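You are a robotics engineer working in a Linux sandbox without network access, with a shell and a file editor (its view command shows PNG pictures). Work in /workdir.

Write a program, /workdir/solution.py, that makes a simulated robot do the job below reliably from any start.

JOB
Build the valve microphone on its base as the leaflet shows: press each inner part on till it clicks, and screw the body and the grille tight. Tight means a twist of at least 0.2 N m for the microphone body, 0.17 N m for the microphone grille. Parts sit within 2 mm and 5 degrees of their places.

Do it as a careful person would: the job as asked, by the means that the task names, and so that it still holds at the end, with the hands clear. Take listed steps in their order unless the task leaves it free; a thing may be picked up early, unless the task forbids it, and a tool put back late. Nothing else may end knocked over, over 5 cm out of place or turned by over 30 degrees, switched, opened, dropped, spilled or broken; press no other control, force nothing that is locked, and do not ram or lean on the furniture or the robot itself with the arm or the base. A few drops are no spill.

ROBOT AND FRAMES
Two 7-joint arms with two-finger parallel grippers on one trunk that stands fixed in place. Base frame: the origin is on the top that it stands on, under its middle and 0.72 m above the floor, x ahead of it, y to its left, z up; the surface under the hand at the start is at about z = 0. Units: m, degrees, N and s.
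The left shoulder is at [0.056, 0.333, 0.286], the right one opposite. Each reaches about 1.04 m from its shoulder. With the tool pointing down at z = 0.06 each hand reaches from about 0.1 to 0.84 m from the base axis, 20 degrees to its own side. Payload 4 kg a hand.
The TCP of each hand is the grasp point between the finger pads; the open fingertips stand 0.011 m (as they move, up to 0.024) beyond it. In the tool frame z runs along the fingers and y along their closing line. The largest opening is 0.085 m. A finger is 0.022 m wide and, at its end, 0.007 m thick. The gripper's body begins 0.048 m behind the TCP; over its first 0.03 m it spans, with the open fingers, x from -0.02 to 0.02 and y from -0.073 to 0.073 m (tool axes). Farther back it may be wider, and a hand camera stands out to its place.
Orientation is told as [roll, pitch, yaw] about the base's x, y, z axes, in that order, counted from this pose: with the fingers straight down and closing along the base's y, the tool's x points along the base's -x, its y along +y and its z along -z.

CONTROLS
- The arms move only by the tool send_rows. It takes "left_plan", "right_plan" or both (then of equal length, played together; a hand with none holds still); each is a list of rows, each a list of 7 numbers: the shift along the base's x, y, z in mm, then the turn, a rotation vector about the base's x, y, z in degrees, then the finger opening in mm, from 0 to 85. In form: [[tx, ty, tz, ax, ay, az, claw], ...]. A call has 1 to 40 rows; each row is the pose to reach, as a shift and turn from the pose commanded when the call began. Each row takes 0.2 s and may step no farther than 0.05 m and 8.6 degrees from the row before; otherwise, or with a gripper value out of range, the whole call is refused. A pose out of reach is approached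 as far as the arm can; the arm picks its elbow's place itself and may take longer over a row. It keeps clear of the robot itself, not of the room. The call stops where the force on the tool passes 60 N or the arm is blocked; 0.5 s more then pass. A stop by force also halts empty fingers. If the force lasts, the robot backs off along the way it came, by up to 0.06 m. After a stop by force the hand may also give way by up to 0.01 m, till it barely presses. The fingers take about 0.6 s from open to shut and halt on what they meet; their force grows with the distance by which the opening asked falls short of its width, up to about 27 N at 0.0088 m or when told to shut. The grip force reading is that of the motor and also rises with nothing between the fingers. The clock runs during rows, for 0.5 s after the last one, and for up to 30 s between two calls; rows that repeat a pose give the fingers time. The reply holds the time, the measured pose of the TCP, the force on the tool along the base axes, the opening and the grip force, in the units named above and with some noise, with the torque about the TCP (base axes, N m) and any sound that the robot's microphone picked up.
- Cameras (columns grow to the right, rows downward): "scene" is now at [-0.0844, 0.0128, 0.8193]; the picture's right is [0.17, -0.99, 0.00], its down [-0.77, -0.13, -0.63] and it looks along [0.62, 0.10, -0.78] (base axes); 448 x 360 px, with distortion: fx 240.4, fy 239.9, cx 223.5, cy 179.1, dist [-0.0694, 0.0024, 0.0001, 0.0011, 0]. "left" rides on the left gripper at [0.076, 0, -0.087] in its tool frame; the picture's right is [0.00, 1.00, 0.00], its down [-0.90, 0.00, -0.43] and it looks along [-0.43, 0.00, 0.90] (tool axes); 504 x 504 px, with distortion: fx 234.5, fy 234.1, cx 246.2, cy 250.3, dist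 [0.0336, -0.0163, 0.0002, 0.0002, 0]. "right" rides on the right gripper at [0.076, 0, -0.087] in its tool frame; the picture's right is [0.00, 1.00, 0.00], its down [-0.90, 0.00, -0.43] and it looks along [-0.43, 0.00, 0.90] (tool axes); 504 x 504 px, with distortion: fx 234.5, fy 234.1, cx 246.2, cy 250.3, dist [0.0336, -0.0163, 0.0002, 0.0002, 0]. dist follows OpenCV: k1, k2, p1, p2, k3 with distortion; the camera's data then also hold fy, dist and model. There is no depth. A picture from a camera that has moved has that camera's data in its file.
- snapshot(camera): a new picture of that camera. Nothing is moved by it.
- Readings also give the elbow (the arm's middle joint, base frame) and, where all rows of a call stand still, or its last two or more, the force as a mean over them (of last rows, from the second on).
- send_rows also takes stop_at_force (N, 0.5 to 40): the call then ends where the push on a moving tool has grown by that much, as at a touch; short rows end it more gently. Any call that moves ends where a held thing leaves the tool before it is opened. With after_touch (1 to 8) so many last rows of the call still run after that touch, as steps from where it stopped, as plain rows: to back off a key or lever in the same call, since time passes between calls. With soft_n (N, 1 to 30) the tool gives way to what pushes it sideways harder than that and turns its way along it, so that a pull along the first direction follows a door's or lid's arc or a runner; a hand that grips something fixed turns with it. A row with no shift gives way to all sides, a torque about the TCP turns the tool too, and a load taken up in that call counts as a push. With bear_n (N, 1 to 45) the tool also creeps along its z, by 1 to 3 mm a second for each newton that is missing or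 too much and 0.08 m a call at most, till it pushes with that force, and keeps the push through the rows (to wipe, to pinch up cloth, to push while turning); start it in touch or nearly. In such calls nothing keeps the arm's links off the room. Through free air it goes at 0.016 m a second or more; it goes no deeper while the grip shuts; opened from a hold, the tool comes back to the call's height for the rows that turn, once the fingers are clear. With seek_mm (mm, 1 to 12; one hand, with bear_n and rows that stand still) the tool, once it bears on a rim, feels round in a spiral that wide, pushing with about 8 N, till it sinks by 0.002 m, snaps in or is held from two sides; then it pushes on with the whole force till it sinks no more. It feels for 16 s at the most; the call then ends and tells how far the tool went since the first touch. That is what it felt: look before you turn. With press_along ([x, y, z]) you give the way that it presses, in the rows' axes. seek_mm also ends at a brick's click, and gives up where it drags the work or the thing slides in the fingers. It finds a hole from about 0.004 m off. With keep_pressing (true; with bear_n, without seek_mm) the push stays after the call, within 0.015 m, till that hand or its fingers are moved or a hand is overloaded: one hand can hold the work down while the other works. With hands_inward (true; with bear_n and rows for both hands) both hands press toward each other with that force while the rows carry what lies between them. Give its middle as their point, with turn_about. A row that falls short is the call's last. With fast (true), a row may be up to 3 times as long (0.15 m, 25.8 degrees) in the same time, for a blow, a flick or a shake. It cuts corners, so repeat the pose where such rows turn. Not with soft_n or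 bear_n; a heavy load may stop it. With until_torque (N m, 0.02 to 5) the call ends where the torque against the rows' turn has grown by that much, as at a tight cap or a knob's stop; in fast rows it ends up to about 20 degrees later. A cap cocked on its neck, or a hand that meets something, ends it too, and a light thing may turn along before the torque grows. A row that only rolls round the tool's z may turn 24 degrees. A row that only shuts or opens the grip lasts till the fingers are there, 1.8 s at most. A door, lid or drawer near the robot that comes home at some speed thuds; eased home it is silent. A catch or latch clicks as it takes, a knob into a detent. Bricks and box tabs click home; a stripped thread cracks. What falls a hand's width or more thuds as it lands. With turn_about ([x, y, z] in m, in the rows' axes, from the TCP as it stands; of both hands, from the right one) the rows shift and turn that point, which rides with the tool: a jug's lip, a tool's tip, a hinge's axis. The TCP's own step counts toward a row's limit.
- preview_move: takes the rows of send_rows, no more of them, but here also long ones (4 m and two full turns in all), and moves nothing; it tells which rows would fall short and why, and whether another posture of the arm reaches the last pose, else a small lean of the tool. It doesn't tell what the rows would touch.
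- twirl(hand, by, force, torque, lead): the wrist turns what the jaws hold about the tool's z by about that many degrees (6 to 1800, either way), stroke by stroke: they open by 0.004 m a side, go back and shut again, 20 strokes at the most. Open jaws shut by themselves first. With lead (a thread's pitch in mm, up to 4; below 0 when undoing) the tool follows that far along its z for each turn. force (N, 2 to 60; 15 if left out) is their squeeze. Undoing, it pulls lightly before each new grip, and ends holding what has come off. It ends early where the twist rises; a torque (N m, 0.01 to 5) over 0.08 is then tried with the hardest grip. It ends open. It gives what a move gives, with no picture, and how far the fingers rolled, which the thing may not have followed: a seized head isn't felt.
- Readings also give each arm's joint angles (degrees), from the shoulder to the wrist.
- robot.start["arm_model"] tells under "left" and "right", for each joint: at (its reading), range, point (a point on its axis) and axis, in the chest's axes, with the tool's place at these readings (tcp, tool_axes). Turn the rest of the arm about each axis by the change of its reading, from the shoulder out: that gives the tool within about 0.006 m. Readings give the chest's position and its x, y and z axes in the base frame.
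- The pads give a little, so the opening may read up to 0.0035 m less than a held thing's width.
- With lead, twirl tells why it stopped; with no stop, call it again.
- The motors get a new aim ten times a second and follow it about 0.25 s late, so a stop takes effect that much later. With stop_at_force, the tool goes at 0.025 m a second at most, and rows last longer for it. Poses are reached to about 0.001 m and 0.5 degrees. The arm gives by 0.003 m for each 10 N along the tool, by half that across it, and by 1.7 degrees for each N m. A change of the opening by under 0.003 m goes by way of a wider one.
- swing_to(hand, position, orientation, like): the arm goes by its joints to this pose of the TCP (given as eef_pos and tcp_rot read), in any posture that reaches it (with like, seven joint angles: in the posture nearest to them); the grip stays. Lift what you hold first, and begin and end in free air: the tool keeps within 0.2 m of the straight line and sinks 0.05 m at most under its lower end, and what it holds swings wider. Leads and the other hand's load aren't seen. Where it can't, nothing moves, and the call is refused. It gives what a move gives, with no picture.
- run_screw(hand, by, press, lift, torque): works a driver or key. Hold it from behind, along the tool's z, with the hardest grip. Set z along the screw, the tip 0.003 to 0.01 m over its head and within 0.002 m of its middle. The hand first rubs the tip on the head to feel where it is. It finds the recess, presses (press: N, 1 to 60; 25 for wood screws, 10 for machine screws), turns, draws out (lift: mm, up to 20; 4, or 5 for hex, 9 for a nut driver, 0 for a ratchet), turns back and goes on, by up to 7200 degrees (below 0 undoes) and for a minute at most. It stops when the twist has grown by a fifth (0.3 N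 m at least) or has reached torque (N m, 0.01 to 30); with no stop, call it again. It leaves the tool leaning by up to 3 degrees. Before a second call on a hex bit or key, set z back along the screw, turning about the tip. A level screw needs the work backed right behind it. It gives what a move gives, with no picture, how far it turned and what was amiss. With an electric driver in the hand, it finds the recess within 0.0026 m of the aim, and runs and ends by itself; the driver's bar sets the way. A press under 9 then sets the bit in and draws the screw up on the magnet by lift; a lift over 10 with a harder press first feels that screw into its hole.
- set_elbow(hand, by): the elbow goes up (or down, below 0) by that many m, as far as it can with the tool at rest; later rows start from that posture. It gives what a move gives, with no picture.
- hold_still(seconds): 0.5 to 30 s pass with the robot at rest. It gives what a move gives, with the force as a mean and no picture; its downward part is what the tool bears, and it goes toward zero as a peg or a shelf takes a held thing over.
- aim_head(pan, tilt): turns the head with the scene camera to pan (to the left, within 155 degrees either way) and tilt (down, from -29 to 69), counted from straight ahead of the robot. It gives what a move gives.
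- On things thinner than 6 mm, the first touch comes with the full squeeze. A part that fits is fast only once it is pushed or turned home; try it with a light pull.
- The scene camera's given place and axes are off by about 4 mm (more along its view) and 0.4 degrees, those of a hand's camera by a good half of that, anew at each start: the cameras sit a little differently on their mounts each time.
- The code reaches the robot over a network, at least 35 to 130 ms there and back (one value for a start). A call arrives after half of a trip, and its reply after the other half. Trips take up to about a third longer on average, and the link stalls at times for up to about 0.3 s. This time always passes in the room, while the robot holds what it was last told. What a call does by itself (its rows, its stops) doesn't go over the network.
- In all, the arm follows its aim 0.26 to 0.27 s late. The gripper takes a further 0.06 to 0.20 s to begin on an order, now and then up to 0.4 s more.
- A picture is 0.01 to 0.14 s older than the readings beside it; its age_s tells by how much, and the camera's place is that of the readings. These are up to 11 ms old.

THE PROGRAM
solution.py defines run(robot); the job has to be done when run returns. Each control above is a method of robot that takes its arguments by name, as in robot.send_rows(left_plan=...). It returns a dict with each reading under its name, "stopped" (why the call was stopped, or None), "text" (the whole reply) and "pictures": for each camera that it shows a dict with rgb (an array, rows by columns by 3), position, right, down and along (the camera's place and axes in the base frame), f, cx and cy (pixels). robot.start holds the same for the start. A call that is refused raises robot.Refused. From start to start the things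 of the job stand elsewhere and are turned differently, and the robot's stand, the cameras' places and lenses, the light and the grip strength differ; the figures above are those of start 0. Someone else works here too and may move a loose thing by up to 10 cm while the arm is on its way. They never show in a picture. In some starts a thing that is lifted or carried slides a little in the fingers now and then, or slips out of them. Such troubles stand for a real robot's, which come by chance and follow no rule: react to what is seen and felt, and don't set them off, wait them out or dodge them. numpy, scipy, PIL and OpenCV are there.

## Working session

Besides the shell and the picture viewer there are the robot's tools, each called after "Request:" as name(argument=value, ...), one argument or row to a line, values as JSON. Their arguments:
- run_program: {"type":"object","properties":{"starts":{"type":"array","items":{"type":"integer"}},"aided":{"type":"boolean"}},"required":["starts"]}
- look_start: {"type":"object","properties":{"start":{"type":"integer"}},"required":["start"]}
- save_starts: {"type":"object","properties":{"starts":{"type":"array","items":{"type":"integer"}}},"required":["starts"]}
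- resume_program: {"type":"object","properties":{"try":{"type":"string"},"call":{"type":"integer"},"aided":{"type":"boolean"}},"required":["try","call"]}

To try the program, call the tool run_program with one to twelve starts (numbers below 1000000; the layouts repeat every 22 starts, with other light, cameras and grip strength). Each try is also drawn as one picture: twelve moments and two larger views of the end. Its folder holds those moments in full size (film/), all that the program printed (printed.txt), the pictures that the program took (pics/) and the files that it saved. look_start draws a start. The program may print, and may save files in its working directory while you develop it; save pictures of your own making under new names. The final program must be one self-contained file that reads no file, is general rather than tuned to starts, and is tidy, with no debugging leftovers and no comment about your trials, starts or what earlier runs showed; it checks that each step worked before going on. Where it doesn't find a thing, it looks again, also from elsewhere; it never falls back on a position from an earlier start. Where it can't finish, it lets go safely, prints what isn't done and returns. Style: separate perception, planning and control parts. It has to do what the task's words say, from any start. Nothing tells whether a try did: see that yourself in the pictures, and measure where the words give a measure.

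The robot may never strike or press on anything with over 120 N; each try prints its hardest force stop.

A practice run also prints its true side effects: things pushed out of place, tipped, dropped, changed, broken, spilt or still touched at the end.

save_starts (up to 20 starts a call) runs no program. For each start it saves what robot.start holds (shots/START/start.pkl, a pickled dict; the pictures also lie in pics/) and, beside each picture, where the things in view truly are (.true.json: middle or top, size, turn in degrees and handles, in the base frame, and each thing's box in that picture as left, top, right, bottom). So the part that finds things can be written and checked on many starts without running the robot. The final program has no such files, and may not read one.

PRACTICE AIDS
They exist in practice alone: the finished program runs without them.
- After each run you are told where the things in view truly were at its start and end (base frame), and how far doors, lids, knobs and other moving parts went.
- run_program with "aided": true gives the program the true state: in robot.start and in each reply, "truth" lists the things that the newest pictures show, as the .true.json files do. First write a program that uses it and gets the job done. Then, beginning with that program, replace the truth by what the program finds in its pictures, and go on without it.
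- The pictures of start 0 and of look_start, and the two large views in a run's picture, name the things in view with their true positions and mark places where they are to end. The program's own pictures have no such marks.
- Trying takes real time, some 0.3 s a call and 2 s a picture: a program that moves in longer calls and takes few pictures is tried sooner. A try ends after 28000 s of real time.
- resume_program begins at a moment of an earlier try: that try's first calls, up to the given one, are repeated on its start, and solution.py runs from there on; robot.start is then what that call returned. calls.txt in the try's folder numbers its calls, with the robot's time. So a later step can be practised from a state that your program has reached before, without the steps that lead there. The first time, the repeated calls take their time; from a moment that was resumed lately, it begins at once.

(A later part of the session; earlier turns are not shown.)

```bash
cd /workdir && cat src/22_views.py
```

```text
# =====================================================================================
# Perception: pictures
# =====================================================================================

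CUBE = np.array(list(itertools.product((-1.0, 0.0, 1.0), repeat=3)))


def sample(image, pixels):
    """The image's values at pixels (..., 2); nothing outside of it."""
    flat = np.ascontiguousarray(pixels, np.float32).reshape(-1, pixels.shape[-2], 2)
    return cv2.remap(image, flat, None, cv2.INTER_LINEAR).reshape(pixels.shape[:-1] + image.shape[2:])


@dataclass
class Camera:
    """A pinhole camera; its frame's axes are the picture's right, down and along."""
    pose: Pose
    focal: np.ndarray
    centre: np.ndarray
    size: tuple

    def project(self, points):
        local = self.pose.to_local(points)
        return local[..., :2] / np.maximum(local[..., 2:], 1e-4) * self.focal + self.centre

    def on_table(self, pixels, height=0.0):
        """Where the rays through these pixels come down to a height."""
        rays = np.c_[(pixels - self.centre) / self.focal, np.ones(len(pixels))] @ self.pose.R.T
        return self.pose.p + rays * (height - self.pose.p[2]) / np.minimum(rays[:, 2:], -1e-3)

    def silhouette(self, solids):
        """The pixels covered by convex solids, each given by its corners."""
        mask = np.zeros(self.size[::-1], np.uint8)
        for corners in solids:
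            ahead = corners[self.pose.to_local(corners)[:, 2] > 0.005]
            if len(ahead):
                outline = cv2.convexHull(np.float32(self.project(ahead)))
                cv2.fillConvexPoly(mask, np.round(outline * 4).astype(np.int32), 1, shift=2)
        return mask > 0


def mat_colour(colours):
    """The colour of the table's grey-green mat among these colours (n, 3); None if it is scarce."""
    light, red, blue = colours.T
    likely = colours[(light > 4.1) & (np.abs(red + 0.015) < 0.095) & (np.abs(blue + 0.145) < 0.105)]
    if len(likely) < 200:
        return None
    counts, reds, blues = np.histogram2d(likely[:, 1], likely[:, 2], 20)
    i, j = np.unravel_index(ndimage.gaussian_filter(counts, 1.0).argmax(), counts.shape)
    middle = np.array([0.0, reds[i:i + 2].mean(), blues[j:j + 2].mean()])
    return np.median(likely[length(likely[:, 1:] - middle[1:]) < 0.035], axis=0)


def edge_field(rgb):
    """For each pixel (cos 2a, sin 2a) of the edge's normal, scaled by its share of the strongest edge near."""
    opponents = np.float32([[1 / 3, 1, -0.35], [1 / 3, -1, -0.35], [1 / 3, 0, 0.7]])
    smooth = cv2.transform(cv2.GaussianBlur(rgb, (0, 0), 0.9), opponents.T)
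    gx, gy = (cv2.Scharr(smooth, -1, *order, scale=1 / 32) for order in ((1, 0), (0, 1)))
    xx, yy, xy = (np.einsum("ijk,ijk->ij", a, b) for a, b in ((gx, gx), (gy, gy), (gx, gy)))
    strongest = cv2.GaussianBlur(cv2.dilate(xx + yy, np.ones((5, 5))), (0, 0), 1.0)
    return np.dstack([xx - yy, 2 * xy]) / (strongest + (1.0 + 0.012 * smooth[..., 0]) ** 2)[..., None]


class View:
    """A picture made ready for matching: its edges and, for each material, the evidence from -1 to 1."""

    def __init__(self, picture, mount, covers, mat_colours):
        """mount corrects the camera's given pose; covers are solids whose pixels tell nothing;
        mat_colours are the mat's colours in this camera's pictures so far, and get this one's added."""
        axes = np.stack([unit(picture[name]) for name in ("right", "down", "along")], axis=1)
        self.given = Pose(np.array(picture["position"], float), axes)
        self.camera = camera = Camera(self.given @ mount, np.array([picture["f"], picture["fy"]]),
                                      np.array([picture["cx"], picture["cy"]]), picture["rgb"].shape[1::-1])
        lens = np.c_[np.diag(np.r_[camera.focal, 1.0])[:, :2], np.r_[camera.centre, 1.0]]
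        maps = cv2.initUndistortRectifyMap(lens, np.array(picture["dist"], float), None, lens,
                                           camera.size, cv2.CV_32FC1)
        rgb = cv2.remap(np.float32(picture["rgb"]), *maps, cv2.INTER_CUBIC, borderMode=cv2.BORDER_REPLICATE)
        logs = np.log(np.maximum(cv2.GaussianBlur(rgb, (0, 0), 0.7), 0.0) + 8.0)
        colours = np.stack([logs.mean(axis=2), logs[..., 0] - logs[..., 1], logs[..., 2] - logs[..., 1]])

        self.open = np.pad(~camera.silhouette(covers)[2:-2, 2:-2], 2)
        own = mat_colour(colours[:, self.open].T[::7])
        mat_colours += [] if own is None else [own]
        mat = np.median(mat_colours or [(4.9, 0.0, -0.14)], axis=0)
        if own is not None and length(own[1:] - mat[1:]) < 0.03:
            mat = own
        chances = likelihoods(colours - np.float32(mat)[:, None, None])
        overall = np.tensordot(COMMONNESS, chances, 1) + 0.2
        self.evidence = np.int16(127 * self.open * (chances - overall) / (chances + overall))
        likeliest = np.argmax(COMMONNESS[:, None, None] * chances, axis=0)
        self.labels = np.where(self.open & (overall > 0.5), likeliest, UNKNOWN).astype(np.int8)
        self.edges = edge_field(rgb) * self.open[..., None]

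    def evidence_at(self, materials, pixels):
        """The evidence for one material at each pixel."""
        width, height = self.camera.size
        inside = np.clip(pixels, 0, (width - 1, height - 1))
        inside[..., 1] += materials * height
        return sample(self.evidence.reshape(-1, width), inside) / 127

    def where(self, *materials):
        return np.isin(self.labels, [MATERIALS.index(name) for name in materials])

    def shows(self, points):
        return sample(np.uint8(self.open), self.camera.project(points)) > 0


# =====================================================================================
# Perception: matching shapes to pictures
# =====================================================================================


class Template:
    """Points on, around and along the edges of a part, as a view shows it in about this pose."""
    RAYS = 23

    def __init__(self, part, pose, view):
        eye, middle = pose.to_local(view.camera.pose.p), part.height / 2 * UP
        size = np.hypot(part.radius, part.height / 2)
        steps = np.linspace(-1.25, 1.25, self.RAYS) * size
        targets = middle + np.stack(grid(steps, steps), axis=-1) @ frame_along(middle - eye)[:, :2].T
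        rays = unit(targets - eye)
        depth, materials = cast(part, eye, rays)
        missed = np.isinf(depth)
        apart, nearest = ndimage.distance_transform_edt(missed.reshape(self.RAYS, -1), return_indices=True)
        materials = materials.reshape(self.RAYS, -1)[tuple(nearest)].ravel()
        inside, around = ~missed & (materials != UNKNOWN), missed & (apart.ravel() < 2.3)

        rims, ways = (np.concatenate(c) for c in zip(*(lathe.edges(eye, size / 8) for lathe in SHAPES[part])))
        seen = cast(part, eye, unit(rims - eye))[0] > length(rims - eye) - 0.001
        rims, ahead = rims[seen], rims[seen] + 1e-4 * ways[seen]
        du, dv = unit(view.camera.project(pose.to_world(ahead)) - view.camera.project(pose.to_world(rims))).T

        self.view, self.count = view, len(rims)
        self.points = np.float32(np.concatenate([rims, eye + depth[inside, None] * rays[inside], targets[around]]))
        self.normals = np.float32(np.c_[dv ** 2 - du ** 2, -2 * du * dv]) / len(rims)
        self.materials = np.r_[materials[inside], materials[around]]
        self.weights = np.r_[np.full(inside.sum(), 0.45 / inside.sum()), np.full(around.sum(), -0.2 / around.sum())]

    def scores(self, poses):
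        """How well the picture bears out each of these poses: about 1 for a match, under 0.4 for none."""
        camera = self.view.camera
        seen = camera.pose.inverse() @ poses
        local = np.float32(seen.R) @ self.points.T + np.float32(seen.p)[..., None]
        depth = np.maximum(local[:, 2], 1e-4)
        pixels = np.stack([local[:, i] / depth * np.float32(camera.focal[i]) + np.float32(camera.centre[i])
                           for i in (0, 1)], axis=-1)
        edges = sample(self.view.edges, pixels[:, :self.count]).reshape(len(pixels), -1) @ self.normals.ravel()
        return edges + self.view.evidence_at(self.materials, pixels[:, self.count:]) @ self.weights


def climb(score, spreads, rounds, samples):
    """The numbers near zero that score best, found by moving and shrinking a cloud of tries."""
    random, mean, shape = np.random.default_rng(0), np.zeros(len(spreads)), np.eye(len(spreads))
    for _ in range(rounds):
        tries = mean + np.r_[0 * mean[None], random.normal(size=(samples, len(mean)))] @ shape.T
        best = tries[np.argsort(-score(tries * spreads))[:samples // 8]]
        scatter = (best - mean).T @ (best - mean) / len(best)
        shape = np.linalg.cholesky(0.85 * scatter + 0.15 * shape @ shape.T)
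        mean = np.average(best, axis=0, weights=np.arange(len(best), 0, -1))
    return mean * spreads


@dataclass
class Match:
    pose: Pose
    scores: np.ndarray      # one for each view

    @property
    def score(self):
        return float(np.mean(self.scores))


def refine(part, pose, views, shift, lift=0.0, tilt=0.0, spin=0.0, rounds=8, samples=120):
    """The best match near a pose. The part may shift level, lift, tilt and spin by about so much."""
    templates = [Template(part, pose, view) for view in views]
    middle = part.middle(pose)

    def moved(changes):
        R = pose.R @ Rotation.from_rotvec(changes[:, 3:], degrees=True).as_matrix()
        return Pose(middle + changes[:, :3] - R[..., 2] * part.height / 2, R)

    def score(changes):
        poses = moved(changes)
        total = np.mean([template.scores(poses) for template in templates], axis=0)
        if lift and part is not BASE:
            bottom = lowest(part, poses)
            total -= 40 * np.maximum(-0.001 - bottom, 0) + 4 * np.maximum(bottom - BOARD_TOP, 0)
        return total

    spreads = np.array([shift, shift, lift, tilt, tilt, 0.0 if part.round else spin])
    free = np.eye(6)[spreads > 0]
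    best = moved(climb(lambda x: score(x @ free), free @ spreads, rounds, samples)[None] @ free)
    return Match(best[0], np.array([template.scores(best)[0] for template in templates]))


def resting(part, R, middle, view, floor=0.0):
    """The part turned by R, resting on a floor, with its middle on the view's line to this point."""
    height = floor - lowest(part, Pose(-R[:, 2] * part.height / 2, R))
    place = view.camera.on_table(view.camera.project(middle[None]), height)[0]
    return Pose(place - R[:, 2] * part.height / 2, R)


def match_upright(part, middle, views, reach):
    """The best match with the part standing on the mat or a board, its middle within reach of this one."""
    floors = (0.0,) if part is BASE else (0.0, BOARD_TOP)
    yaws = (0.0,) if part.round else (0.0, 45.0, 90.0, 135.0)
    matches = []
    for floor in floors:
        rough = [refine(part, resting(part, turn_z(yaw), middle, views[-1], floor), views, reach, spin=15, rounds=5)
                 for yaw in yaws]
        matches.append(refine(part, max(rough, key=lambda m: m.score).pose, views, 0.0015, spin=5))
    return max(matches, key=lambda m: m.score)


def match_any_way(part, middle, views, reach):
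    """The best match with the part turned any way, its middle within reach of this one."""
    rings = ((0, 1), (25, 5), (55, 8), (90, 12), (125, 8), (155, 5), (180, 1))
    turns = [turn_z(360.0 * k / count) @ turn_y(float(tilt)) @ turn_z(spin) for tilt, count in rings
             for k in range(count) for spin in ((0.0,) if part.round else (0.0, 60.0, 120.0))]
    matches = [refine(part, resting(part, R, middle, views[-1], 0.002), views, reach, 0.003, rounds=4, samples=56)
               for R in turns]
    for keep, shift, angle in ((8, 0.003, 12), (3, 0.0015, 6), (1, 0.001, 3)):
        matches = [refine(part, match.pose, views, shift, shift, angle, 1.5 * angle)
                   for match in sorted(matches, key=lambda m: -m.score)[:keep]]
    return matches[0]


def likely_places(part, view, table, count):
    """Points on the table, as many as count at most, where a view shows blobs of the part's colours."""
    cell = max(0.003, part.radius / 8)
    x, y = (np.arange(low, high, cell) for low, high in zip(table.min(axis=0) - 0.03, table.max(axis=0) + 0.03))
    points = np.stack(grid(x, y, 0.015), axis=-1).reshape(len(x), len(y), 3)
    colour = np.max([view.evidence[MATERIALS.index(name)] for name in TELLTALES[part]], axis=0)
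    plan = sample(np.maximum(colour, 0) / np.float32(127), view.camera.project(points))
    size = np.hypot(part.radius, part.height / 2) / cell
    blobs = cv2.GaussianBlur(plan, (0, 0), 0.4 * size) - cv2.GaussianBlur(plan, (0, 0), 1.2 * size)
    peaks = (blobs > 0.12) & (blobs == ndimage.maximum_filter(blobs, int(1.5 * size)))
    found = points[peaks][np.argsort(-blobs[peaks])]
    return found[depth_within(table, found) > -0.03][:count]


def depth_within(outline, points):
    """How far points lie inside a convex outline (n, 2) that runs anticlockwise."""
    inward = unit(np.roll(outline, -1, axis=0) - outline)[:, ::-1] * [-1, 1]
    return np.min(points[..., :2] @ inward.T - np.sum(outline * inward, axis=1), axis=-1)


def find_table(views):
    """The outline of the table's mat in the head camera's views; None if they show none."""
    corners = []
    for view in views:
        mat = cv2.morphologyEx(np.uint8(view.where("mat")), cv2.MORPH_OPEN, np.ones((5, 5)))
        _, pieces, statistics, _ = cv2.connectedComponentsWithStats(mat)
        large = 1 + np.flatnonzero(statistics[1:, cv2.CC_STAT_AREA] > 1500)
        corners += [view.camera.on_table(np.argwhere(np.isin(pieces, large))[:, ::-1])[:, :2]]
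    corners = np.float32(np.concatenate(corners))
    if not len(corners):
        return None
    return cv2.convexHull(cv2.boxPoints(cv2.minAreaRect(corners * 1000)))[:, 0] / 1000


def match_leaflet(views, table):
    """The leaflet's pose, and the share of it that looks like paper in these views."""
    half, top = LEAFLET_WIDTH / 2, (-LEAFLET_LEAN, LEAFLET_HEIGHT)
    card = np.array([(x, y, z) for x, z in ((0.0, 0.0), top) for y in (-half, half)])
    stand = np.array([(x, y, 0.0) for x in (0.0, -LEAFLET_DEPTH) for y in (-0.15, 0.15)]
                     + [(0.6 * top[0], y, 0.6 * top[1]) for y in (-0.12, 0.12)])
    values = [np.float32(1.4 * view.where("paper") - 0.6 * view.where("mat", "wood") - 0.4 * view.open)
              for view in views]

    def pose(place):
        return Pose(np.r_[place[:2], 0.0] + heading(place[2]) * LEAFLET_LEAN / 2, turn_z(place[2]))

    def covered(place):
        solids = [pose(place).to_world(solid) for solid in (card, stand)]
        return np.concatenate([value[view.camera.silhouette(solids)] for view, value in zip(views, values)])

    def improved(place, spreads, rounds):
        return place + climb(lambda changes: np.array([covered(place + change).sum() for change in changes]),
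                             np.array(spreads), rounds, 40)

    x, y = grid(*(np.arange(low, high, 0.04) for low, high in zip(table.min(axis=0), table.max(axis=0))))
    middles = np.c_[x, y, np.full(len(x), LEAFLET_HEIGHT / 3)]
    middles = middles[depth_within(table, middles) > 0]
    paper = sum(sample(cv2.blur(np.maximum(value, 0), (41, 41)), view.camera.project(middles))
                for view, value in zip(views, values))
    places = [improved(np.r_[middles[paper.argmax(), :2], yaw], (0.04, 0.04, 12.0), 4) for yaw in range(0, 360, 30)]
    places = [improved(place, (0.015, 0.015, 5.0), 8) for place in sorted(places, key=lambda p: -covered(p).sum())[:3]]
    best = max(places, key=lambda place: covered(place).sum())
    return pose(best), float(np.sum(covered(best) > 0) / max(np.sum(covered(best) != 0), 1))
```

```bash
cd /workdir && cat src/35_plan.py
```

```text
# =====================================================================================
# Planning: paths, views and grasps
# =====================================================================================

JOINT_EFFORT = np.array([0.30, 0.28, 0.0, 0.20, 0.14, 0.16, 0.14]) / 5      # seconds a degree
TRAVEL_MARGIN = 0.025
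APPROACH = 0.08         # the straight last stretch to a grasp
LIFT = 0.03             # the straight first stretch with a load, and the last one before setting it down
HOVER = 0.016           # a held part's height over the stack while the hand looks at the base


def effort(q0, q1):
    return length((q1 - q0) * JOINT_EFFORT)


def comfortable(side, tool):
    """Joint angles for tool pose(s), and whether they keep well away from the joints' limits."""
    q, ok = inverse(side, tool)
    return q, ok & (np.abs(q[..., 4]) < 80) & (np.abs(q[..., 6]) < 140) & (q[..., 3] > 14)


def cheapest_chain(nodes, way_is_free):
    """A chain of postures from nodes[0] to nodes[1], by A* that checks a way only when it needs it."""
    to_goal, parents = effort(nodes, nodes[1]), {}
    queue, checks = [(0.0, 0.0, 0, 0)], 0
    while queue and checks < 2500:
        _, cost, node, parent = heapq.heappop(queue)
        if node in parents:
            continue
        checks += 1
        if node and not way_is_free(nodes[parent], nodes[node]):
            continue
        parents[node] = parent
        if node == 1:
            chain = [1]
            while chain[-1]:
                chain.append(parents[chain[-1]])
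            return list(nodes[chain[::-1]])
        for i, total in enumerate(cost + 0.4 + effort(nodes[node], nodes)):
            if i not in parents:
                heapq.heappush(queue, (total + 1.5 * to_goal[i], total, i, node))
    return None


@dataclass
class Grasp:
    side: str
    hold: Pose              # the tool in the part's frame
    width: float
    opening: float
    cost: float
    spot: Pose = None       # where to stand the part, if it can't be mounted from this grasp


class Planner:
    def __init__(self, world, postures, seen_free):
        """postures() gives both arms' joint angles; seen_free(points) where pictures showed room."""
        self.world, self.postures, self.seen_free = world, postures, seen_free

    def travel_height(self, held=None):
        """The height above which nothing loose can be in the way, wherever it stands."""
        return max([0.05] + [part.height for part in self.world.loose if part is not held]) + 0.022

    def start_cost(self, side, q):
        """The effort to bring an arm to postures q, with that of parking the other one."""
        now = self.postures()
        other = SIDES[1 - SIDES.index(side)]
        return effort(now[side], q) + effort(now[other], PARK)

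    # ---- paths

    def path(self, side, start, goal, balls, held=None):
        """Postures from start to goal with free, straight ways between them; None if there are none."""
        obstacles = Obstacles(self.world, side, without=(held,))
        ends = np.array([start, goal])
        end_tools = forward(side, ends)[2]
        end_gaps, end_lows = obstacles.clearance(side, ends, balls)
        height = self.travel_height(held)

        def free(q, margin):
            gap, low = obstacles.clearance(side, q, balls)
            away = forward(side, q)[2].p[:, None] - end_tools.p
            need_gap = np.min(end_gaps - 0.004 + 0.2 * length(away), axis=1)
            need_low = np.min(end_lows - 0.004 + 0.7 * length(away[..., :2]), axis=1)
            return (gap >= np.minimum(need_gap, margin)) & (low >= np.minimum(need_low, height))

        def way_is_free(a, b, margin):
            return free(np.linspace(a, b, 6 + int(effort(a, b) * 12)), margin).all()

        if way_is_free(start, goal, TRAVEL_MARGIN):
            return [start, goal]
        vias = self._vias(side, ends, end_tools)
        for margin in (TRAVEL_MARGIN, TRAVEL_MARGIN / 2):
            nodes = np.concatenate([ends, vias[free(vias, margin)]])
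            chain = cheapest_chain(nodes, lambda a, b: way_is_free(a, b, margin))
            if chain is not None:
                return chain
        return None

    @staticmethod
    def _vias(side, ends, end_tools):
        """Postures to pass through: all over the table, and over, behind and around both ends."""
        azimuth, radius, z = grid(range(-120, 121, 15), (0.3, 0.44, 0.58, 0.72), (0.2, 0.29, 0.38, 0.46))
        points = SHOULDER[side] * [1, 1, 0] + radius[:, None] * heading(azimuth) + z[:, None] * UP
        spread, ok = inverse(side, leaning_tool(side, points, np.interp(radius, (0.5, 0.72), (0, 30))))
        spread[:, 6] = ends[:, 6].mean()
        vias = [spread[ok]]
        up, back = grid((0.0, 0.04, 0.08, 0.14, 0.22), (0.0, 0.05, 0.12))
        scatter = np.random.default_rng(0).normal(0.0, [20, 8, 0, 8, 12, 20, 55], (70, 7))
        for tool in (end_tools[0], end_tools[1]):
            near = tool.p + up[:, None] * UP - back[:, None] * tool.axis
            q, ok = inverse(side, Pose(near, np.repeat(tool.R[None], len(near), axis=0)))
            vias.append(q[ok][1:])
            if ok.any():
                around = q[ok][np.arange(len(scatter)) % ok.sum()] + scatter
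                vias.append(around[comfortable(side, forward(side, around)[2])[1]])
        return np.concatenate(vias)

    # ---- views

    def views(self, point, size, sides=SIDES, target=None, seen_from=(), slant=42.0):
        """(side, posture) from which a hand camera sees a point, the best ones first.

        The line of sight is to have this slant, and to differ from the directions seen_from.
        """
        lean, roll, right, down, distance = grid(
            (-25, 0, 20, 40, 60), (-130, -85, -40, 0, 40, 85, 130), (-0.55, 0.0, 0.55),
            (-0.55, -0.1), (0.21, 0.25, 0.30, 0.38))
        rays = unit(np.stack([right, down, np.ones_like(down)], axis=-1)) @ CAMERA_AXES.T
        choices = []
        for side in sides:
            R = leaning_tool(side, point, lean).R @ turn_z(roll)
            sight = -(R @ rays[..., None])[..., 0]
            eye = point + distance[:, None] * sight
            q, ok = comfortable(side, Pose(eye - R @ CAMERA_AT, R))
            cost = (0.25 * self.start_cost(side, q) + 14 * distance + 0.4 * np.hypot(right, down)
                    + np.abs(angle_between(sight, UP) - slant) / 12 + np.abs(q[:, 4]) / 60)
            for direction in seen_from:
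                cost += np.maximum(50 - angle_between(sight, direction), 0) / 6
            obstacles = Obstacles(self.world, side, without=(target,))
            choices += [(cost[i], side, q[i], eye[i], obstacles) for i in np.flatnonzero(ok)]
        for _, side, q, eye, obstacles in sorted(choices, key=lambda choice: choice[0]):
            gap, low = Obstacles(self.world, side).clearance(side, q[None], hand_balls(WIDE_OPEN))
            if gap[0] > 0.03 and low[0] > self.travel_height() and obstacles.in_sight(eye, point, size):
                yield side, q

    # ---- grasps

    def mounting_turn(self, side, part, hold):
        """The part's upright pose on the base that suits this arm and hold best; None if none does."""
        base = self.world.places[BASE].p
        obstacles = Obstacles(self.world, side, without=(BASE, part))
        balls = hand_balls(min(part.grip_width + 0.016, WIDE_OPEN))
        heights = np.linspace(part.seat, self.world.stack_top + HOVER + 0.02, 3)
        sweep = np.arange(-60.0, 61.0, 20.0) if part.torque else np.zeros(1)
        best, best_cost = None, np.inf
        for yaw in np.arange(0.0, 360.0, 15.0):
            z, extra = grid(heights, sweep)
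            q, ok = inverse(side, Pose(base + z[:, None] * UP, turn_z(yaw + extra)) @ hold)
            if ok.all() and q[:, 3].min() > 14:
                gap = obstacles.clearance(side, q, balls)[0].min()
                cost = np.abs(q[:, 6]).max() / 90 + 100 * max(0.035 - gap, 0.0)
                if gap > -0.004 and cost < best_cost:
                    best, best_cost = Pose(base + part.seat * UP, turn_z(yaw)), cost
        return best

    def grasp(self, part, avoid=()):
        """The best grasp of a loose part: one to mount it from, else one to stand it up elsewhere."""
        pose = self.world.places[part]
        builders = [side for side in SIDES
                    if self.mounting_turn(side, part, self._holds_from_above(part)[0][0]) is not None]
        if pose.tilt < 4:
            for grasp in self._grasps(part, builders, *self._holds_from_above(part), avoid):
                if grasp.cost < 12:
                    return grasp
                break
        above, aside = self._holds_from_above(part), self._holds_from_aside(part, pose)
        holds = Pose(np.concatenate([above[0].p, aside[0].p]), np.concatenate([above[0].R, aside[0].R]))
        spots, hopeless = self.free_spots(part, builders), set()
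        for grasp in self._grasps(part, SIDES, holds, np.r_[above[1], aside[1]],
                                  np.r_[above[2], aside[2]], avoid):
            kind = (grasp.side, round(grasp.hold.p[2], 3), round(grasp.hold.R[2, 0], 2),
                    round(grasp.hold.R[2, 2], 2))
            if kind not in hopeless:
                grasp.spot = self.standing_place(part, grasp, spots)
                if grasp.spot is not None:
                    return grasp
                hopeless.add(kind)
        return None

    @staticmethod
    def _holds_from_above(part):
        """Holds along the part's axis, their widths and their costs."""
        yaws = np.array(part.sections[0].yaws, float)
        tcp = (part.grip_tip + finger_reach(part.grip_width)) * UP
        holds = Pose(np.tile(tcp, (len(yaws), 1)), turn_z(yaws) @ TOOL_DOWN)
        return holds, np.full(len(yaws), part.grip_width), np.zeros(len(yaws))

    @staticmethod
    def _holds_from_aside(part, pose):
        """Holds with the fingers at any slant to the part's axis, their widths and their costs.

        Each one puts a point of the pads (across, depth) on the axis at some height.
        """
        up = pose.R[2]
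        level = np.degrees(np.arctan2(up[1], up[0])) if part.round else 0.0
        found = []
        for section in part.sections:
            span = section.high - section.low
            heights = section.low + span * np.array([0.35, 0.5, 0.65, 0.85] if span > 0.005 else [0.5])
            slant, height, across, depth = grid((0, 15, -15, 30, -30, 45, -45, 60, -60, 70, -70, 90, -90),
                                                heights, (-0.006, 0.0, 0.006), (0.0045, 0.008, 0.013, 0.02))
            R, reach = turn_y(slant) @ TOOL_DOWN, finger_reach(section.width)
            holds = Pose(height[:, None] * UP - (reach - depth)[:, None] * R[..., 2] - across[:, None] * R[..., 0], R)
            line = np.linspace(section.low, section.high, 40)
            x, _, z = np.moveaxis(holds.inverse().to_world(line[:, None] * UP), -1, 0)
            on_pad = (np.abs(x) < 0.0095) & (z < reach - 0.0015) & (z > reach - 0.035)
            contact = span * on_pad.mean(axis=1)
            middle = (on_pad @ line) / np.maximum(on_pad.sum(axis=1), 1)
            corners = np.array([[-0.011, 0.0, reach], [0.011, 0.0, reach]])
            lowest = holds.to_world(corners)[..., 2].min(axis=1)
            cost = (1.0 + (slant / 45) ** 2 + 2.5 * np.maximum(1 - contact / 0.018, 0) + 40 * np.abs(across)
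                    + 30 * np.abs(middle - part.height / 2) + 300 * np.maximum(0.004 - lowest, 0))
            good = np.flatnonzero((contact >= min(0.004, 0.9 * span)) & (lowest >= max(section.floor, 0.002)))
            yaw, index = grid(level + np.array(section.yaws), good)
            index = index.astype(int)
            holds = Pose(np.zeros(3), turn_z(yaw)) @ holds[index]
            clear = (pose @ holds).to_world(corners)[..., 2].min(axis=1)
            cost = cost[index] + 12 * np.abs(holds.R[..., 1] @ up) + 300 * np.maximum(0.004 - clear, 0)
            keep = clear > 0.002
            found.append((holds.p[keep], holds.R[keep], np.full(keep.sum(), section.width), cost[keep]))
        p, R, widths, costs = (np.concatenate(column) for column in zip(*found))
        return Pose(p, R), widths, costs

    def _grasps(self, part, sides, holds, widths, costs, avoid):
        """Those of the holds that an arm can take, the best ones first."""
        tools = self.world.places[part] @ holds
        queue, postures = [], {}
        for side in sides:
            stations = [tools, tools.backed(0.03), tools.backed(APPROACH), tools.shifted(LIFT * UP)]
            q, ok = zip(*(comfortable(side, station) for station in stations))
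            postures[side] = np.stack(q, axis=1)
            cost = (costs + 0.15 * self.start_cost(side, q[2]) + (q[0][:, 6] / 110) ** 2
                    + (q[0][:, 4] / 55) ** 2 + (angle_between(tools.axis, -UP) / 45) ** 2
                    + np.maximum(35 - q[0][:, 3], 0) / 15)
            for old_side, old_R in avoid:
                if old_side == side:
                    cost += 4 * (length(rotation_vector(tools.R @ old_R.T)) < 25)
            queue += [(cost[i], False, side, i, 0.0) for i in np.flatnonzero(np.all(ok, axis=0))]
        heapq.heapify(queue)
        while queue:
            cost, checked, side, i, opening = heapq.heappop(queue)
            if checked:
                yield Grasp(side, holds[i], widths[i], opening, cost)
                continue
            for room, extra in ((0.024, 0.0), (0.012, 1.0)):
                opening = min(widths[i] + room, WIDE_OPEN)
                penalty = self._tightness(part, side, postures[side][i], tools[i], opening, widths[i])
                if penalty is not None:
                    heapq.heappush(queue, (cost + extra + penalty, True, side, i, opening))

    def _tightness(self, part, side, postures, tool, opening, width):
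        """A cost for how narrowly the hand fits into a grasp; None if it does not fit."""
        balls = hand_balls(opening, width)
        gap, low = Obstacles(self.world, side, without=(part,)).clearance(side, postures, balls)
        points = tool.to_world(balls[:, :3])
        pads = balls[:, 3] < 0.01
        if gap.min() < 0.002 or low.min() < 0.0015 or not self._palm_is_clear(part, points[~pads], balls[~pads, 3]):
            return None
        tips = tool.to_world(np.concatenate([hand_balls(w, width)[pads, :3] for w in (opening, width + 0.008)]))
        unseen = 1.0 - np.mean(self.seen_free(tips - 0.001 * UP))
        return 150 * max(0.02 - gap.min(), 0.0) + 8 * unseen

    def _palm_is_clear(self, part, points, radii):
        x, y, z = self.world.places[part].to_local(points).T
        beside, beyond = np.hypot(x, y) - part.radius, np.maximum(-z, z - part.height)
        return np.all(np.hypot(np.maximum(beside, 0), np.maximum(beyond, 0)) > radii - 0.002)

    def free_spots(self, part, builders):
        """Bare places on the table from which a part can be taken from above, the nearest first."""
        x, y = grid(np.arange(0.0, 0.8, 0.03), np.arange(-0.66, 0.67, 0.03))
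        spots = np.stack([x, y, np.zeros_like(x)], axis=-1)
        reach = np.array([length((spots - SHOULDER[side])[:, :2]) for side in builders]).reshape(-1, len(x))
        spots = spots[np.any((reach > 0.33) & (reach < 0.66), axis=0)]
        obstacles = Obstacles(self.world, SIDES[0], without=(part,))
        gap = np.min([obstacles.distance(spots + z * UP) for z in (0.01, 0.1, 0.2)], axis=0)
        around = np.concatenate([r * heading(np.arange(0.0, 360.0, 30.0)) for r in (0.01, 0.03, 0.05)])
        bare = self.seen_free(spots[:, None] + around + 0.002 * UP).mean(axis=1)
        cost = (length(spots - self.world.places[part].p) + 0.5 * length(spots - self.world.places[BASE].p)
                + 5 * np.maximum(0.11 - gap, 0.0) + 3 * (1 - bare))
        good = (gap > 0.05) & (bare > 0.9)
        return spots[good][np.argsort(cost[good])]

    def standing_place(self, part, grasp, spots):
        """An upright pose on one of the spots in which this grasp can set the part down."""
        obstacles = Obstacles(self.world, grasp.side, without=(part,))
        balls = hand_balls(grasp.opening, grasp.width)
        yaws = np.arange(0.0, 360.0, 15.0)
        for spot in spots[:150:2]:
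            stands = Pose(np.tile(spot, (len(yaws), 1)), turn_z(yaws))
            tools = stands @ grasp.hold
            stations = [tools, tools.backed(0.03), tools.backed(APPROACH), tools.shifted(LIFT * UP)]
            q, ok = (np.stack(a, axis=1) for a in zip(*(comfortable(grasp.side, s) for s in stations)))
            strain = (q[:, 0, 6] / 110) ** 2 + (q[:, 0, 4] / 40) ** 2
            for i in sorted(np.flatnonzero(ok.all(axis=1) & (strain < 1.8)), key=strain.__getitem__)[:5]:
                gap, low = obstacles.clearance(grasp.side, q[i], balls)
                if low.min() < 0.0015:
                    return None
                if gap.min() > TRAVEL_MARGIN:
                    return stands[i]
        return None
```

```bash
cd /workdir && cat src/40_control.py src/50_job.py
```

```text
# =====================================================================================
# Control: the arms
# =====================================================================================

ROW_SHIFT, ROW_TURN = 0.04, 7.0     # the longest row in free air
SQUEEZE = 0.010                     # the opening asked falls short of a part's width by this


class Mishap(Exception):
    """A step did not go as planned. It may be tried again."""


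class Rig:
    """The robot, its latest readings and all that it has heard."""

    def __init__(self, robot):
        self.robot, self.readings, self.sounds = robot, robot.start, []

    def call(self, control, **arguments):
        try:
            reply = getattr(self.robot, control)(**arguments)
        except self.robot.Refused as refusal:
            raise Mishap(f"{control} was refused: {refusal}") from None
        self.readings = reply
        self.sounds += [line for line in reply["text"].splitlines() if line.startswith("heard")]
        return reply

    def picture(self, camera):
        return self.robot.snapshot(camera=camera)["pictures"][camera]

    def heard(self, sound, since):
        return any(sound in line for line in self.sounds[since:])


def straight(start, goal, step=ROW_SHIFT):
    """Poses, one a row, along the straight line from start to goal."""
    spin = rotation_vector(goal.R @ start.R.T)
    count = int(max(length(goal.p - start.p) / step, length(spin) / ROW_TURN)) + 1
    share = np.linspace(0.0, 1.0, count + 1)[1:, None]
    return Pose(start.p + share * (goal.p - start.p),
                Rotation.from_rotvec(share * spin, degrees=True).as_matrix() @ start.R)


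def along_postures(side, path):
    """Poses, one a row, along a path of postures. Each of its stretches eases in and out."""
    rows = []
    for a, b in zip(path, path[1:]):
        fine = np.linspace(a, b, 100)
        tools = forward(side, fine)[2]
        spins = length(rotation_vector(tools.R[1:] @ np.swapaxes(tools.R[:-1], 1, 2)))
        steps = np.maximum(length(np.diff(tools.p, axis=0)) / ROW_SHIFT, spins / ROW_TURN)
        done = np.r_[0.0, np.cumsum(steps + 1e-9)]
        pace = np.r_[0.3, 0.7, np.ones(max(int(np.ceil(done[-1])) - 2, 0)), 0.7, 0.3]
        shares = np.interp(np.cumsum(pace) / pace.sum() * done[-1], done, np.linspace(0.0, 1.0, 100))
        rows.append(a + shares[:, None] * (b - a))
    return forward(side, np.concatenate(rows))[2]


class Arm:
    def __init__(self, rig, side):
        self.rig, self.side = rig, side
        self.claw = WIDE_OPEN       # the opening asked
        self.part = None            # what it holds, and how
        self.grasp = None

    def reading(self, name):
        return np.array(self.rig.readings[f"{self.side}_{name}"], float)

    @property
    def pose(self):
        turned = Rotation.from_euler("xyz", self.reading("tcp_rot"), degrees=True).as_matrix()
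        return Pose(self.reading("eef_pos"), turned @ TOOL_DOWN)

    @property
    def opening(self):
        return float(self.reading("opening"))

    @property
    def posture(self):
        return inverse(self.side, self.pose)[0]

    @property
    def load_pose(self):
        return self.pose @ self.grasp.hold.inverse()

    def balls(self):
        hand = hand_balls(max(self.opening, self.claw))
        return hand if self.part is None else np.concatenate([hand, load_balls(self.part, self.grasp.hold)])

    # ---- moves

    def send(self, rows, **options):
        """Plays rows of shift (m) and turn; tells why the call stopped, if it did."""
        plan = [[*map(float, row[:3] * 1000), *map(float, row[3:]), float(self.claw * 1000)] for row in rows]
        stopped = self.rig.call("send_rows", **{f"{self.side}_plan": plan}, **options)["stopped"]
        if self.part is not None and self.opening < self.grasp.width - 0.006:
            part, self.part = self.part, None
            raise Mishap(f"the {part.name} slipped out of the fingers")
        return stopped

    def stay(self, rows, **options):
        return self.send(np.zeros((rows, 6)), **options)

    def follow(self, poses, rest=1, **options):
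        """Goes through the poses in as few calls as can be; tells why it stopped, if it did."""
        first = 0
        while first < len(poses.p):
            here, ahead = self.pose, poses[first:first + 40 - rest]
            rows = np.c_[ahead.p - here.p, rotation_vector(ahead.R @ here.R.T)]
            rows = rows[:np.argmax(np.r_[length(rows[:, 3:]), 180.0] > 150.0)]
            if not len(rows) or length(rows[0, :3]) > 0.049 or length(rows[0, 3:]) > 8.5:
                return "the hand fell short of its way"
            first += len(rows)
            stopped = self.send(np.concatenate([rows] + [rows[-1:]] * rest), **options)
            if stopped:
                return stopped
        return None

    def move_to(self, goal, step=ROW_SHIFT):
        stopped = self.follow(straight(self.pose, goal, step))
        if stopped:
            raise Mishap(f"the {self.side} arm was stopped: {stopped}")

    def steered(self, goal, point):
        """A pose that puts a point of the tool's frame where the goal does, sparing small turns.

        The joints' play makes a small turn cost more accuracy than it gains.
        """
        R = self.pose.R
        if length(rotation_vector(goal.R @ R.T)) > 0.9:
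            return goal
        return Pose(goal.p + (goal.R - R) @ point, R)

    def feel_to(self, goal, step=0.002, force=3.0, point=np.zeros(3)):
        """Goes to a pose slowly; True if it touched something. A touch counts when it repeats."""
        since = len(self.rig.sounds)
        for attempt in range(5):
            before = self.pose
            if not self.follow(straight(before, self.steered(goal, point), step), stop_at_force=force):
                return False
            progress = (self.pose.p - before.p) @ unit(goal.p - before.p)
            if self.rig.sounds[since:] or attempt and progress < 0.0007:
                break
            step = min(step, 0.002)
        return True

    def travel(self, path):
        """Follows a path of postures, and keeps the elbow up as the path supposes."""
        stopped = self.follow(along_postures(self.side, path))
        if stopped:
            raise Mishap(f"the {self.side} arm was stopped: {stopped}")
        if abs(self.reading("joint angles")[2]) > 35:
            self.rig.call("set_elbow", hand=self.side, by=0.2)

    def swing(self, posture):
        tool = forward(self.side, posture)[2]
        orientation = Rotation.from_matrix(tool.R @ TOOL_DOWN).as_euler("xyz", degrees=True)
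        self.rig.call("swing_to", hand=self.side, position=tool.p.tolist(),
                      orientation=orientation.tolist(), like=posture.tolist())

    # ---- the fingers

    def set_opening(self, width):
        self.claw = float(np.clip(width, 0.0, WIDE_OPEN))
        self.stay(3)

    def grip(self, part, grasp):
        """Shuts the fingers; True if something as wide as the part is between them."""
        self.set_opening(grasp.width - SQUEEZE)
        if -0.004 < self.opening - grasp.width < 0.003:
            self.part, self.grasp = part, grasp
        return self.part is not None

    def release(self, width):
        self.part = None
        self.set_opening(width)


# =====================================================================================
# Control: the job
# =====================================================================================

class Job:
    def __init__(self, robot):
        self.rig, self.world = Rig(robot), World()
        self.arms = {side: Arm(self.rig, side) for side in SIDES}
        self.sight = Sight(self.world)
        self.planner = Planner(self.world, lambda: {side: arm.posture for side, arm in self.arms.items()},
                               self.sight.seen_free)

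    # ---- getting about

    def go(self, arm, posture):
        """Parks the other arm and brings this one to a posture."""
        for other in self.arms.values():
            if other is not arm and effort(other.posture, PARK) > 0.3:
                self.travel(other, PARK)
        self.travel(arm, posture)

    def travel(self, arm, posture):
        goal = forward(arm.side, posture)[2]
        for _ in range(3):
            path = self.planner.path(arm.side, arm.posture, posture, arm.balls(), arm.part)
            if path is None:
                raise Mishap(f"the {arm.side} arm has no free way")
            arm.travel(path)
            if length(arm.pose.p - goal.p) < 0.008 and length(rotation_vector(arm.pose.R @ goal.R.T)) < 3:
                return
        raise Mishap(f"the {arm.side} arm falls short of its goal")

    def clear_view(self):
        """Lifts both hands above the leaflet's height and swings them out to the sides."""
        for arm in self.arms.values():
            arm.move_to(arm.pose.shifted(max(0.40 - arm.pose.p[2], 0.0) * UP))
        for arm in self.arms.values():
            try:
                arm.swing(PARK)
            except Mishap:
                arm.swing(np.r_[(arm.posture[0] + PARK[0]) / 2, PARK[1:]])
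                arm.swing(PARK)

    # ---- taking and setting down

    def take(self, part, grasp):
        """Grips a part and lifts it. False if a last look shows it elsewhere than planned."""
        arm, planned = self.arms[grasp.side], self.world.places[part]
        arm.claw = grasp.opening
        self.go(arm, inverse(arm.side, (planned @ grasp.hold).backed(APPROACH))[0])
        if not self.measure(part, arm):
            return False
        pose = self.world.places[part]
        if length(part.middle(pose) - part.middle(planned)) > 0.006 or angle_between(pose.axis, planned.axis) > 12:
            return False
        if part.round:
            pose = Pose(pose.p, frame_along(pose.axis, planned.R[:, 1]))
        tool = pose @ grasp.hold
        clearing = part_clearing(part, grasp)
        arm.move_to(tool.backed(clearing + 0.008), 0.025)
        if not self.measure(part, arm, "near"):
            return False
        if length(part.middle(self.world.places[part]) - part.middle(pose)) > 0.004:
            arm.move_to(tool.backed(APPROACH))
            return False
        for back in (clearing / 2, 0.0):
            if arm.feel_to(tool.backed(back), 0.004):
                arm.move_to(tool.backed(APPROACH))
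                raise Mishap(f"the fingers met something on their way to the {part.name}")
        if not arm.grip(part, grasp):
            arm.release(grasp.opening)
            arm.move_to(tool.backed(APPROACH))
            raise Mishap(f"the fingers did not close on the {part.name}")
        self.snap(arm.side, "held " + part.name)
        miss = arm.pose.to_local(tool.p) * [1.0, 0.0, 1.0]
        grasp.hold = grasp.hold.shifted(-grasp.hold.R @ miss)
        arm.move_to(arm.pose.shifted(LIFT * UP), 0.012)
        return True

    def set_down(self, arm, stand):
        """Stands the held part on the table and draws the hand back."""
        part, grasp = arm.part, arm.grasp
        tool = stand @ grasp.hold
        self.go(arm, inverse(arm.side, tool.shifted(LIFT * UP))[0])
        arm.move_to(tool.shifted(0.014 * UP))
        if not arm.feel_to(tool.shifted(-0.008 * UP), 0.0015, 2.0):
            arm.move_to(tool.shifted(LIFT * UP))
            raise Mishap(f"the {part.name} did not touch the table")
        arm.release(grasp.opening)
        self.world.places[part] = stand
        self.sight.forget(part)
        arm.move_to(arm.pose.backed(APPROACH), 0.02)

    def fetch(self, part):
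        """Gives the arm that holds the part ready for mounting."""
        for _ in range(8):
            self.examine(part)
            grasp = self.planner.grasp(part, self.failed_grasps)
            if grasp is None:
                raise Mishap(f"no hand can take the {part.name}")
            if self.take(part, grasp):
                if grasp.spot is None:
                    return self.arms[grasp.side]
                self.set_down(self.arms[grasp.side], grasp.spot)
        raise Mishap(f"the {part.name} could not be taken from above")

    # ---- mounting

    def hover(self, arm):
        """Holds the part over the stack; gives the tool's pose for the part's bottom at height 0."""
        for _ in range(4):
            seat = self.planner.mounting_turn(arm.side, arm.part, arm.grasp.hold)
            if seat is None:
                raise Mishap(f"the {arm.side} hand can't reach the base")
            before = self.world.places[BASE].p
            tool = Pose(before, seat.R) @ arm.grasp.hold
            self.go(arm, inverse(arm.side, tool.shifted((self.world.stack_top + HOVER) * UP))[0])
            self.measure_base(arm)
            moved = self.world.places[BASE].p - before
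            if length(moved) < 0.008:
                return tool.shifted(moved)
        raise Mishap("the base is not where it was seen")

    def lower(self, arm, tool):
        """Lowers the held part along the base's axis till it touches."""
        part = arm.part
        bottom = arm.grasp.hold.inverse().p
        start, near = self.world.stack_top + HOVER, part.entry + 0.011
        heights = np.linspace(start, near, 2 + int((start - near) / 0.035))[1:]
        for height in (*heights, part.entry + 0.007, part.entry + 0.003, part.seat - 0.006):
            step = 0.005 if height >= near else 0.002
            if arm.feel_to(tool.shifted(height * UP), step, point=bottom):
                return

    def press(self, arm, tool):
        """Presses the held part on; True once it has clicked."""
        since = len(self.rig.sounds)
        for spiral in (4, 7):
            self.lower(arm, tool)
            if not self.rig.heard("snap", since):
                arm.stay(6, bear_n=18, seek_mm=spiral)
            if self.rig.heard("snap", since):
                return True
            arm.move_to(arm.pose.shifted((self.world.stack_top + HOVER - arm.load_pose.p[2]) * UP), 0.01)
        return False

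    def screw(self, arm, tool):
        """Screws the held part on; True once it has taken its twist."""
        part = arm.part
        self.lower(arm, tool)
        arm.stay(3, bear_n=6)
        arm.part = None
        for by in (180, 720, 720, 720, 720):
            reply = self.rig.call("twirl", hand=arm.side, by=by, force=20, torque=part.torque,
                                  lead=THREAD_PITCH * 1000)
            arm.claw = arm.opening
            if "rose to the torque" in reply["text"]:
                return True
            self.measure_base(arm)
            centred = Pose(self.world.places[BASE].p + arm.pose.p[2] * UP, frame_along(-UP, arm.pose.R[:, 1]))
            if length(centred.p - arm.pose.p) > 0.0008:
                arm.move_to(arm.steered(centred, np.zeros(3)))
        return False

    def feel_top(self, arm, part):
        """The height of the stack's top, felt with the fingertips."""
        opening = 0.034 if part is BODY else 0.0
        over = Pose(self.world.places[BASE].p + (part.top + finger_reach(opening)) * UP,
                    frame_along(-UP, arm.pose.R[:, 1]))
        arm.set_opening(opening)
        arm.move_to(over.shifted(0.015 * UP))
        arm.feel_to(over.shifted(-0.005 * UP))
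        height = arm.pose.p[2] - finger_reach(opening)
        arm.move_to(over.shifted(0.03 * UP))
        return height

    def install(self, part):
        arm = self.fetch(part)
        tool = self.hover(arm)
        done = self.screw(arm, tool) if part.torque else self.press(arm, tool)
        bottom = arm.load_pose.p[2]
        if not done:
            raise Mishap(f"the {part.name} did not go home")
        arm.release(part.grip_width + 0.016)
        arm.move_to(arm.pose.shifted((part.top + 0.045 - arm.pose.p[2]) * UP), 0.02)
        self.world.mounted.append(part)
        del self.world.places[part]
        height = self.feel_top(arm, part)
        print(part.name, "bottom %.4f top %.4f" % (bottom - part.seat, height - part.top))


def part_clearing(part, grasp):
    """How far the tool has to be drawn back from a grasp for the fingertips to be past the part."""
    return min(finger_reach(grasp.width) - load_balls(part, grasp.hold)[:, 2].min() + 0.004, APPROACH)
```

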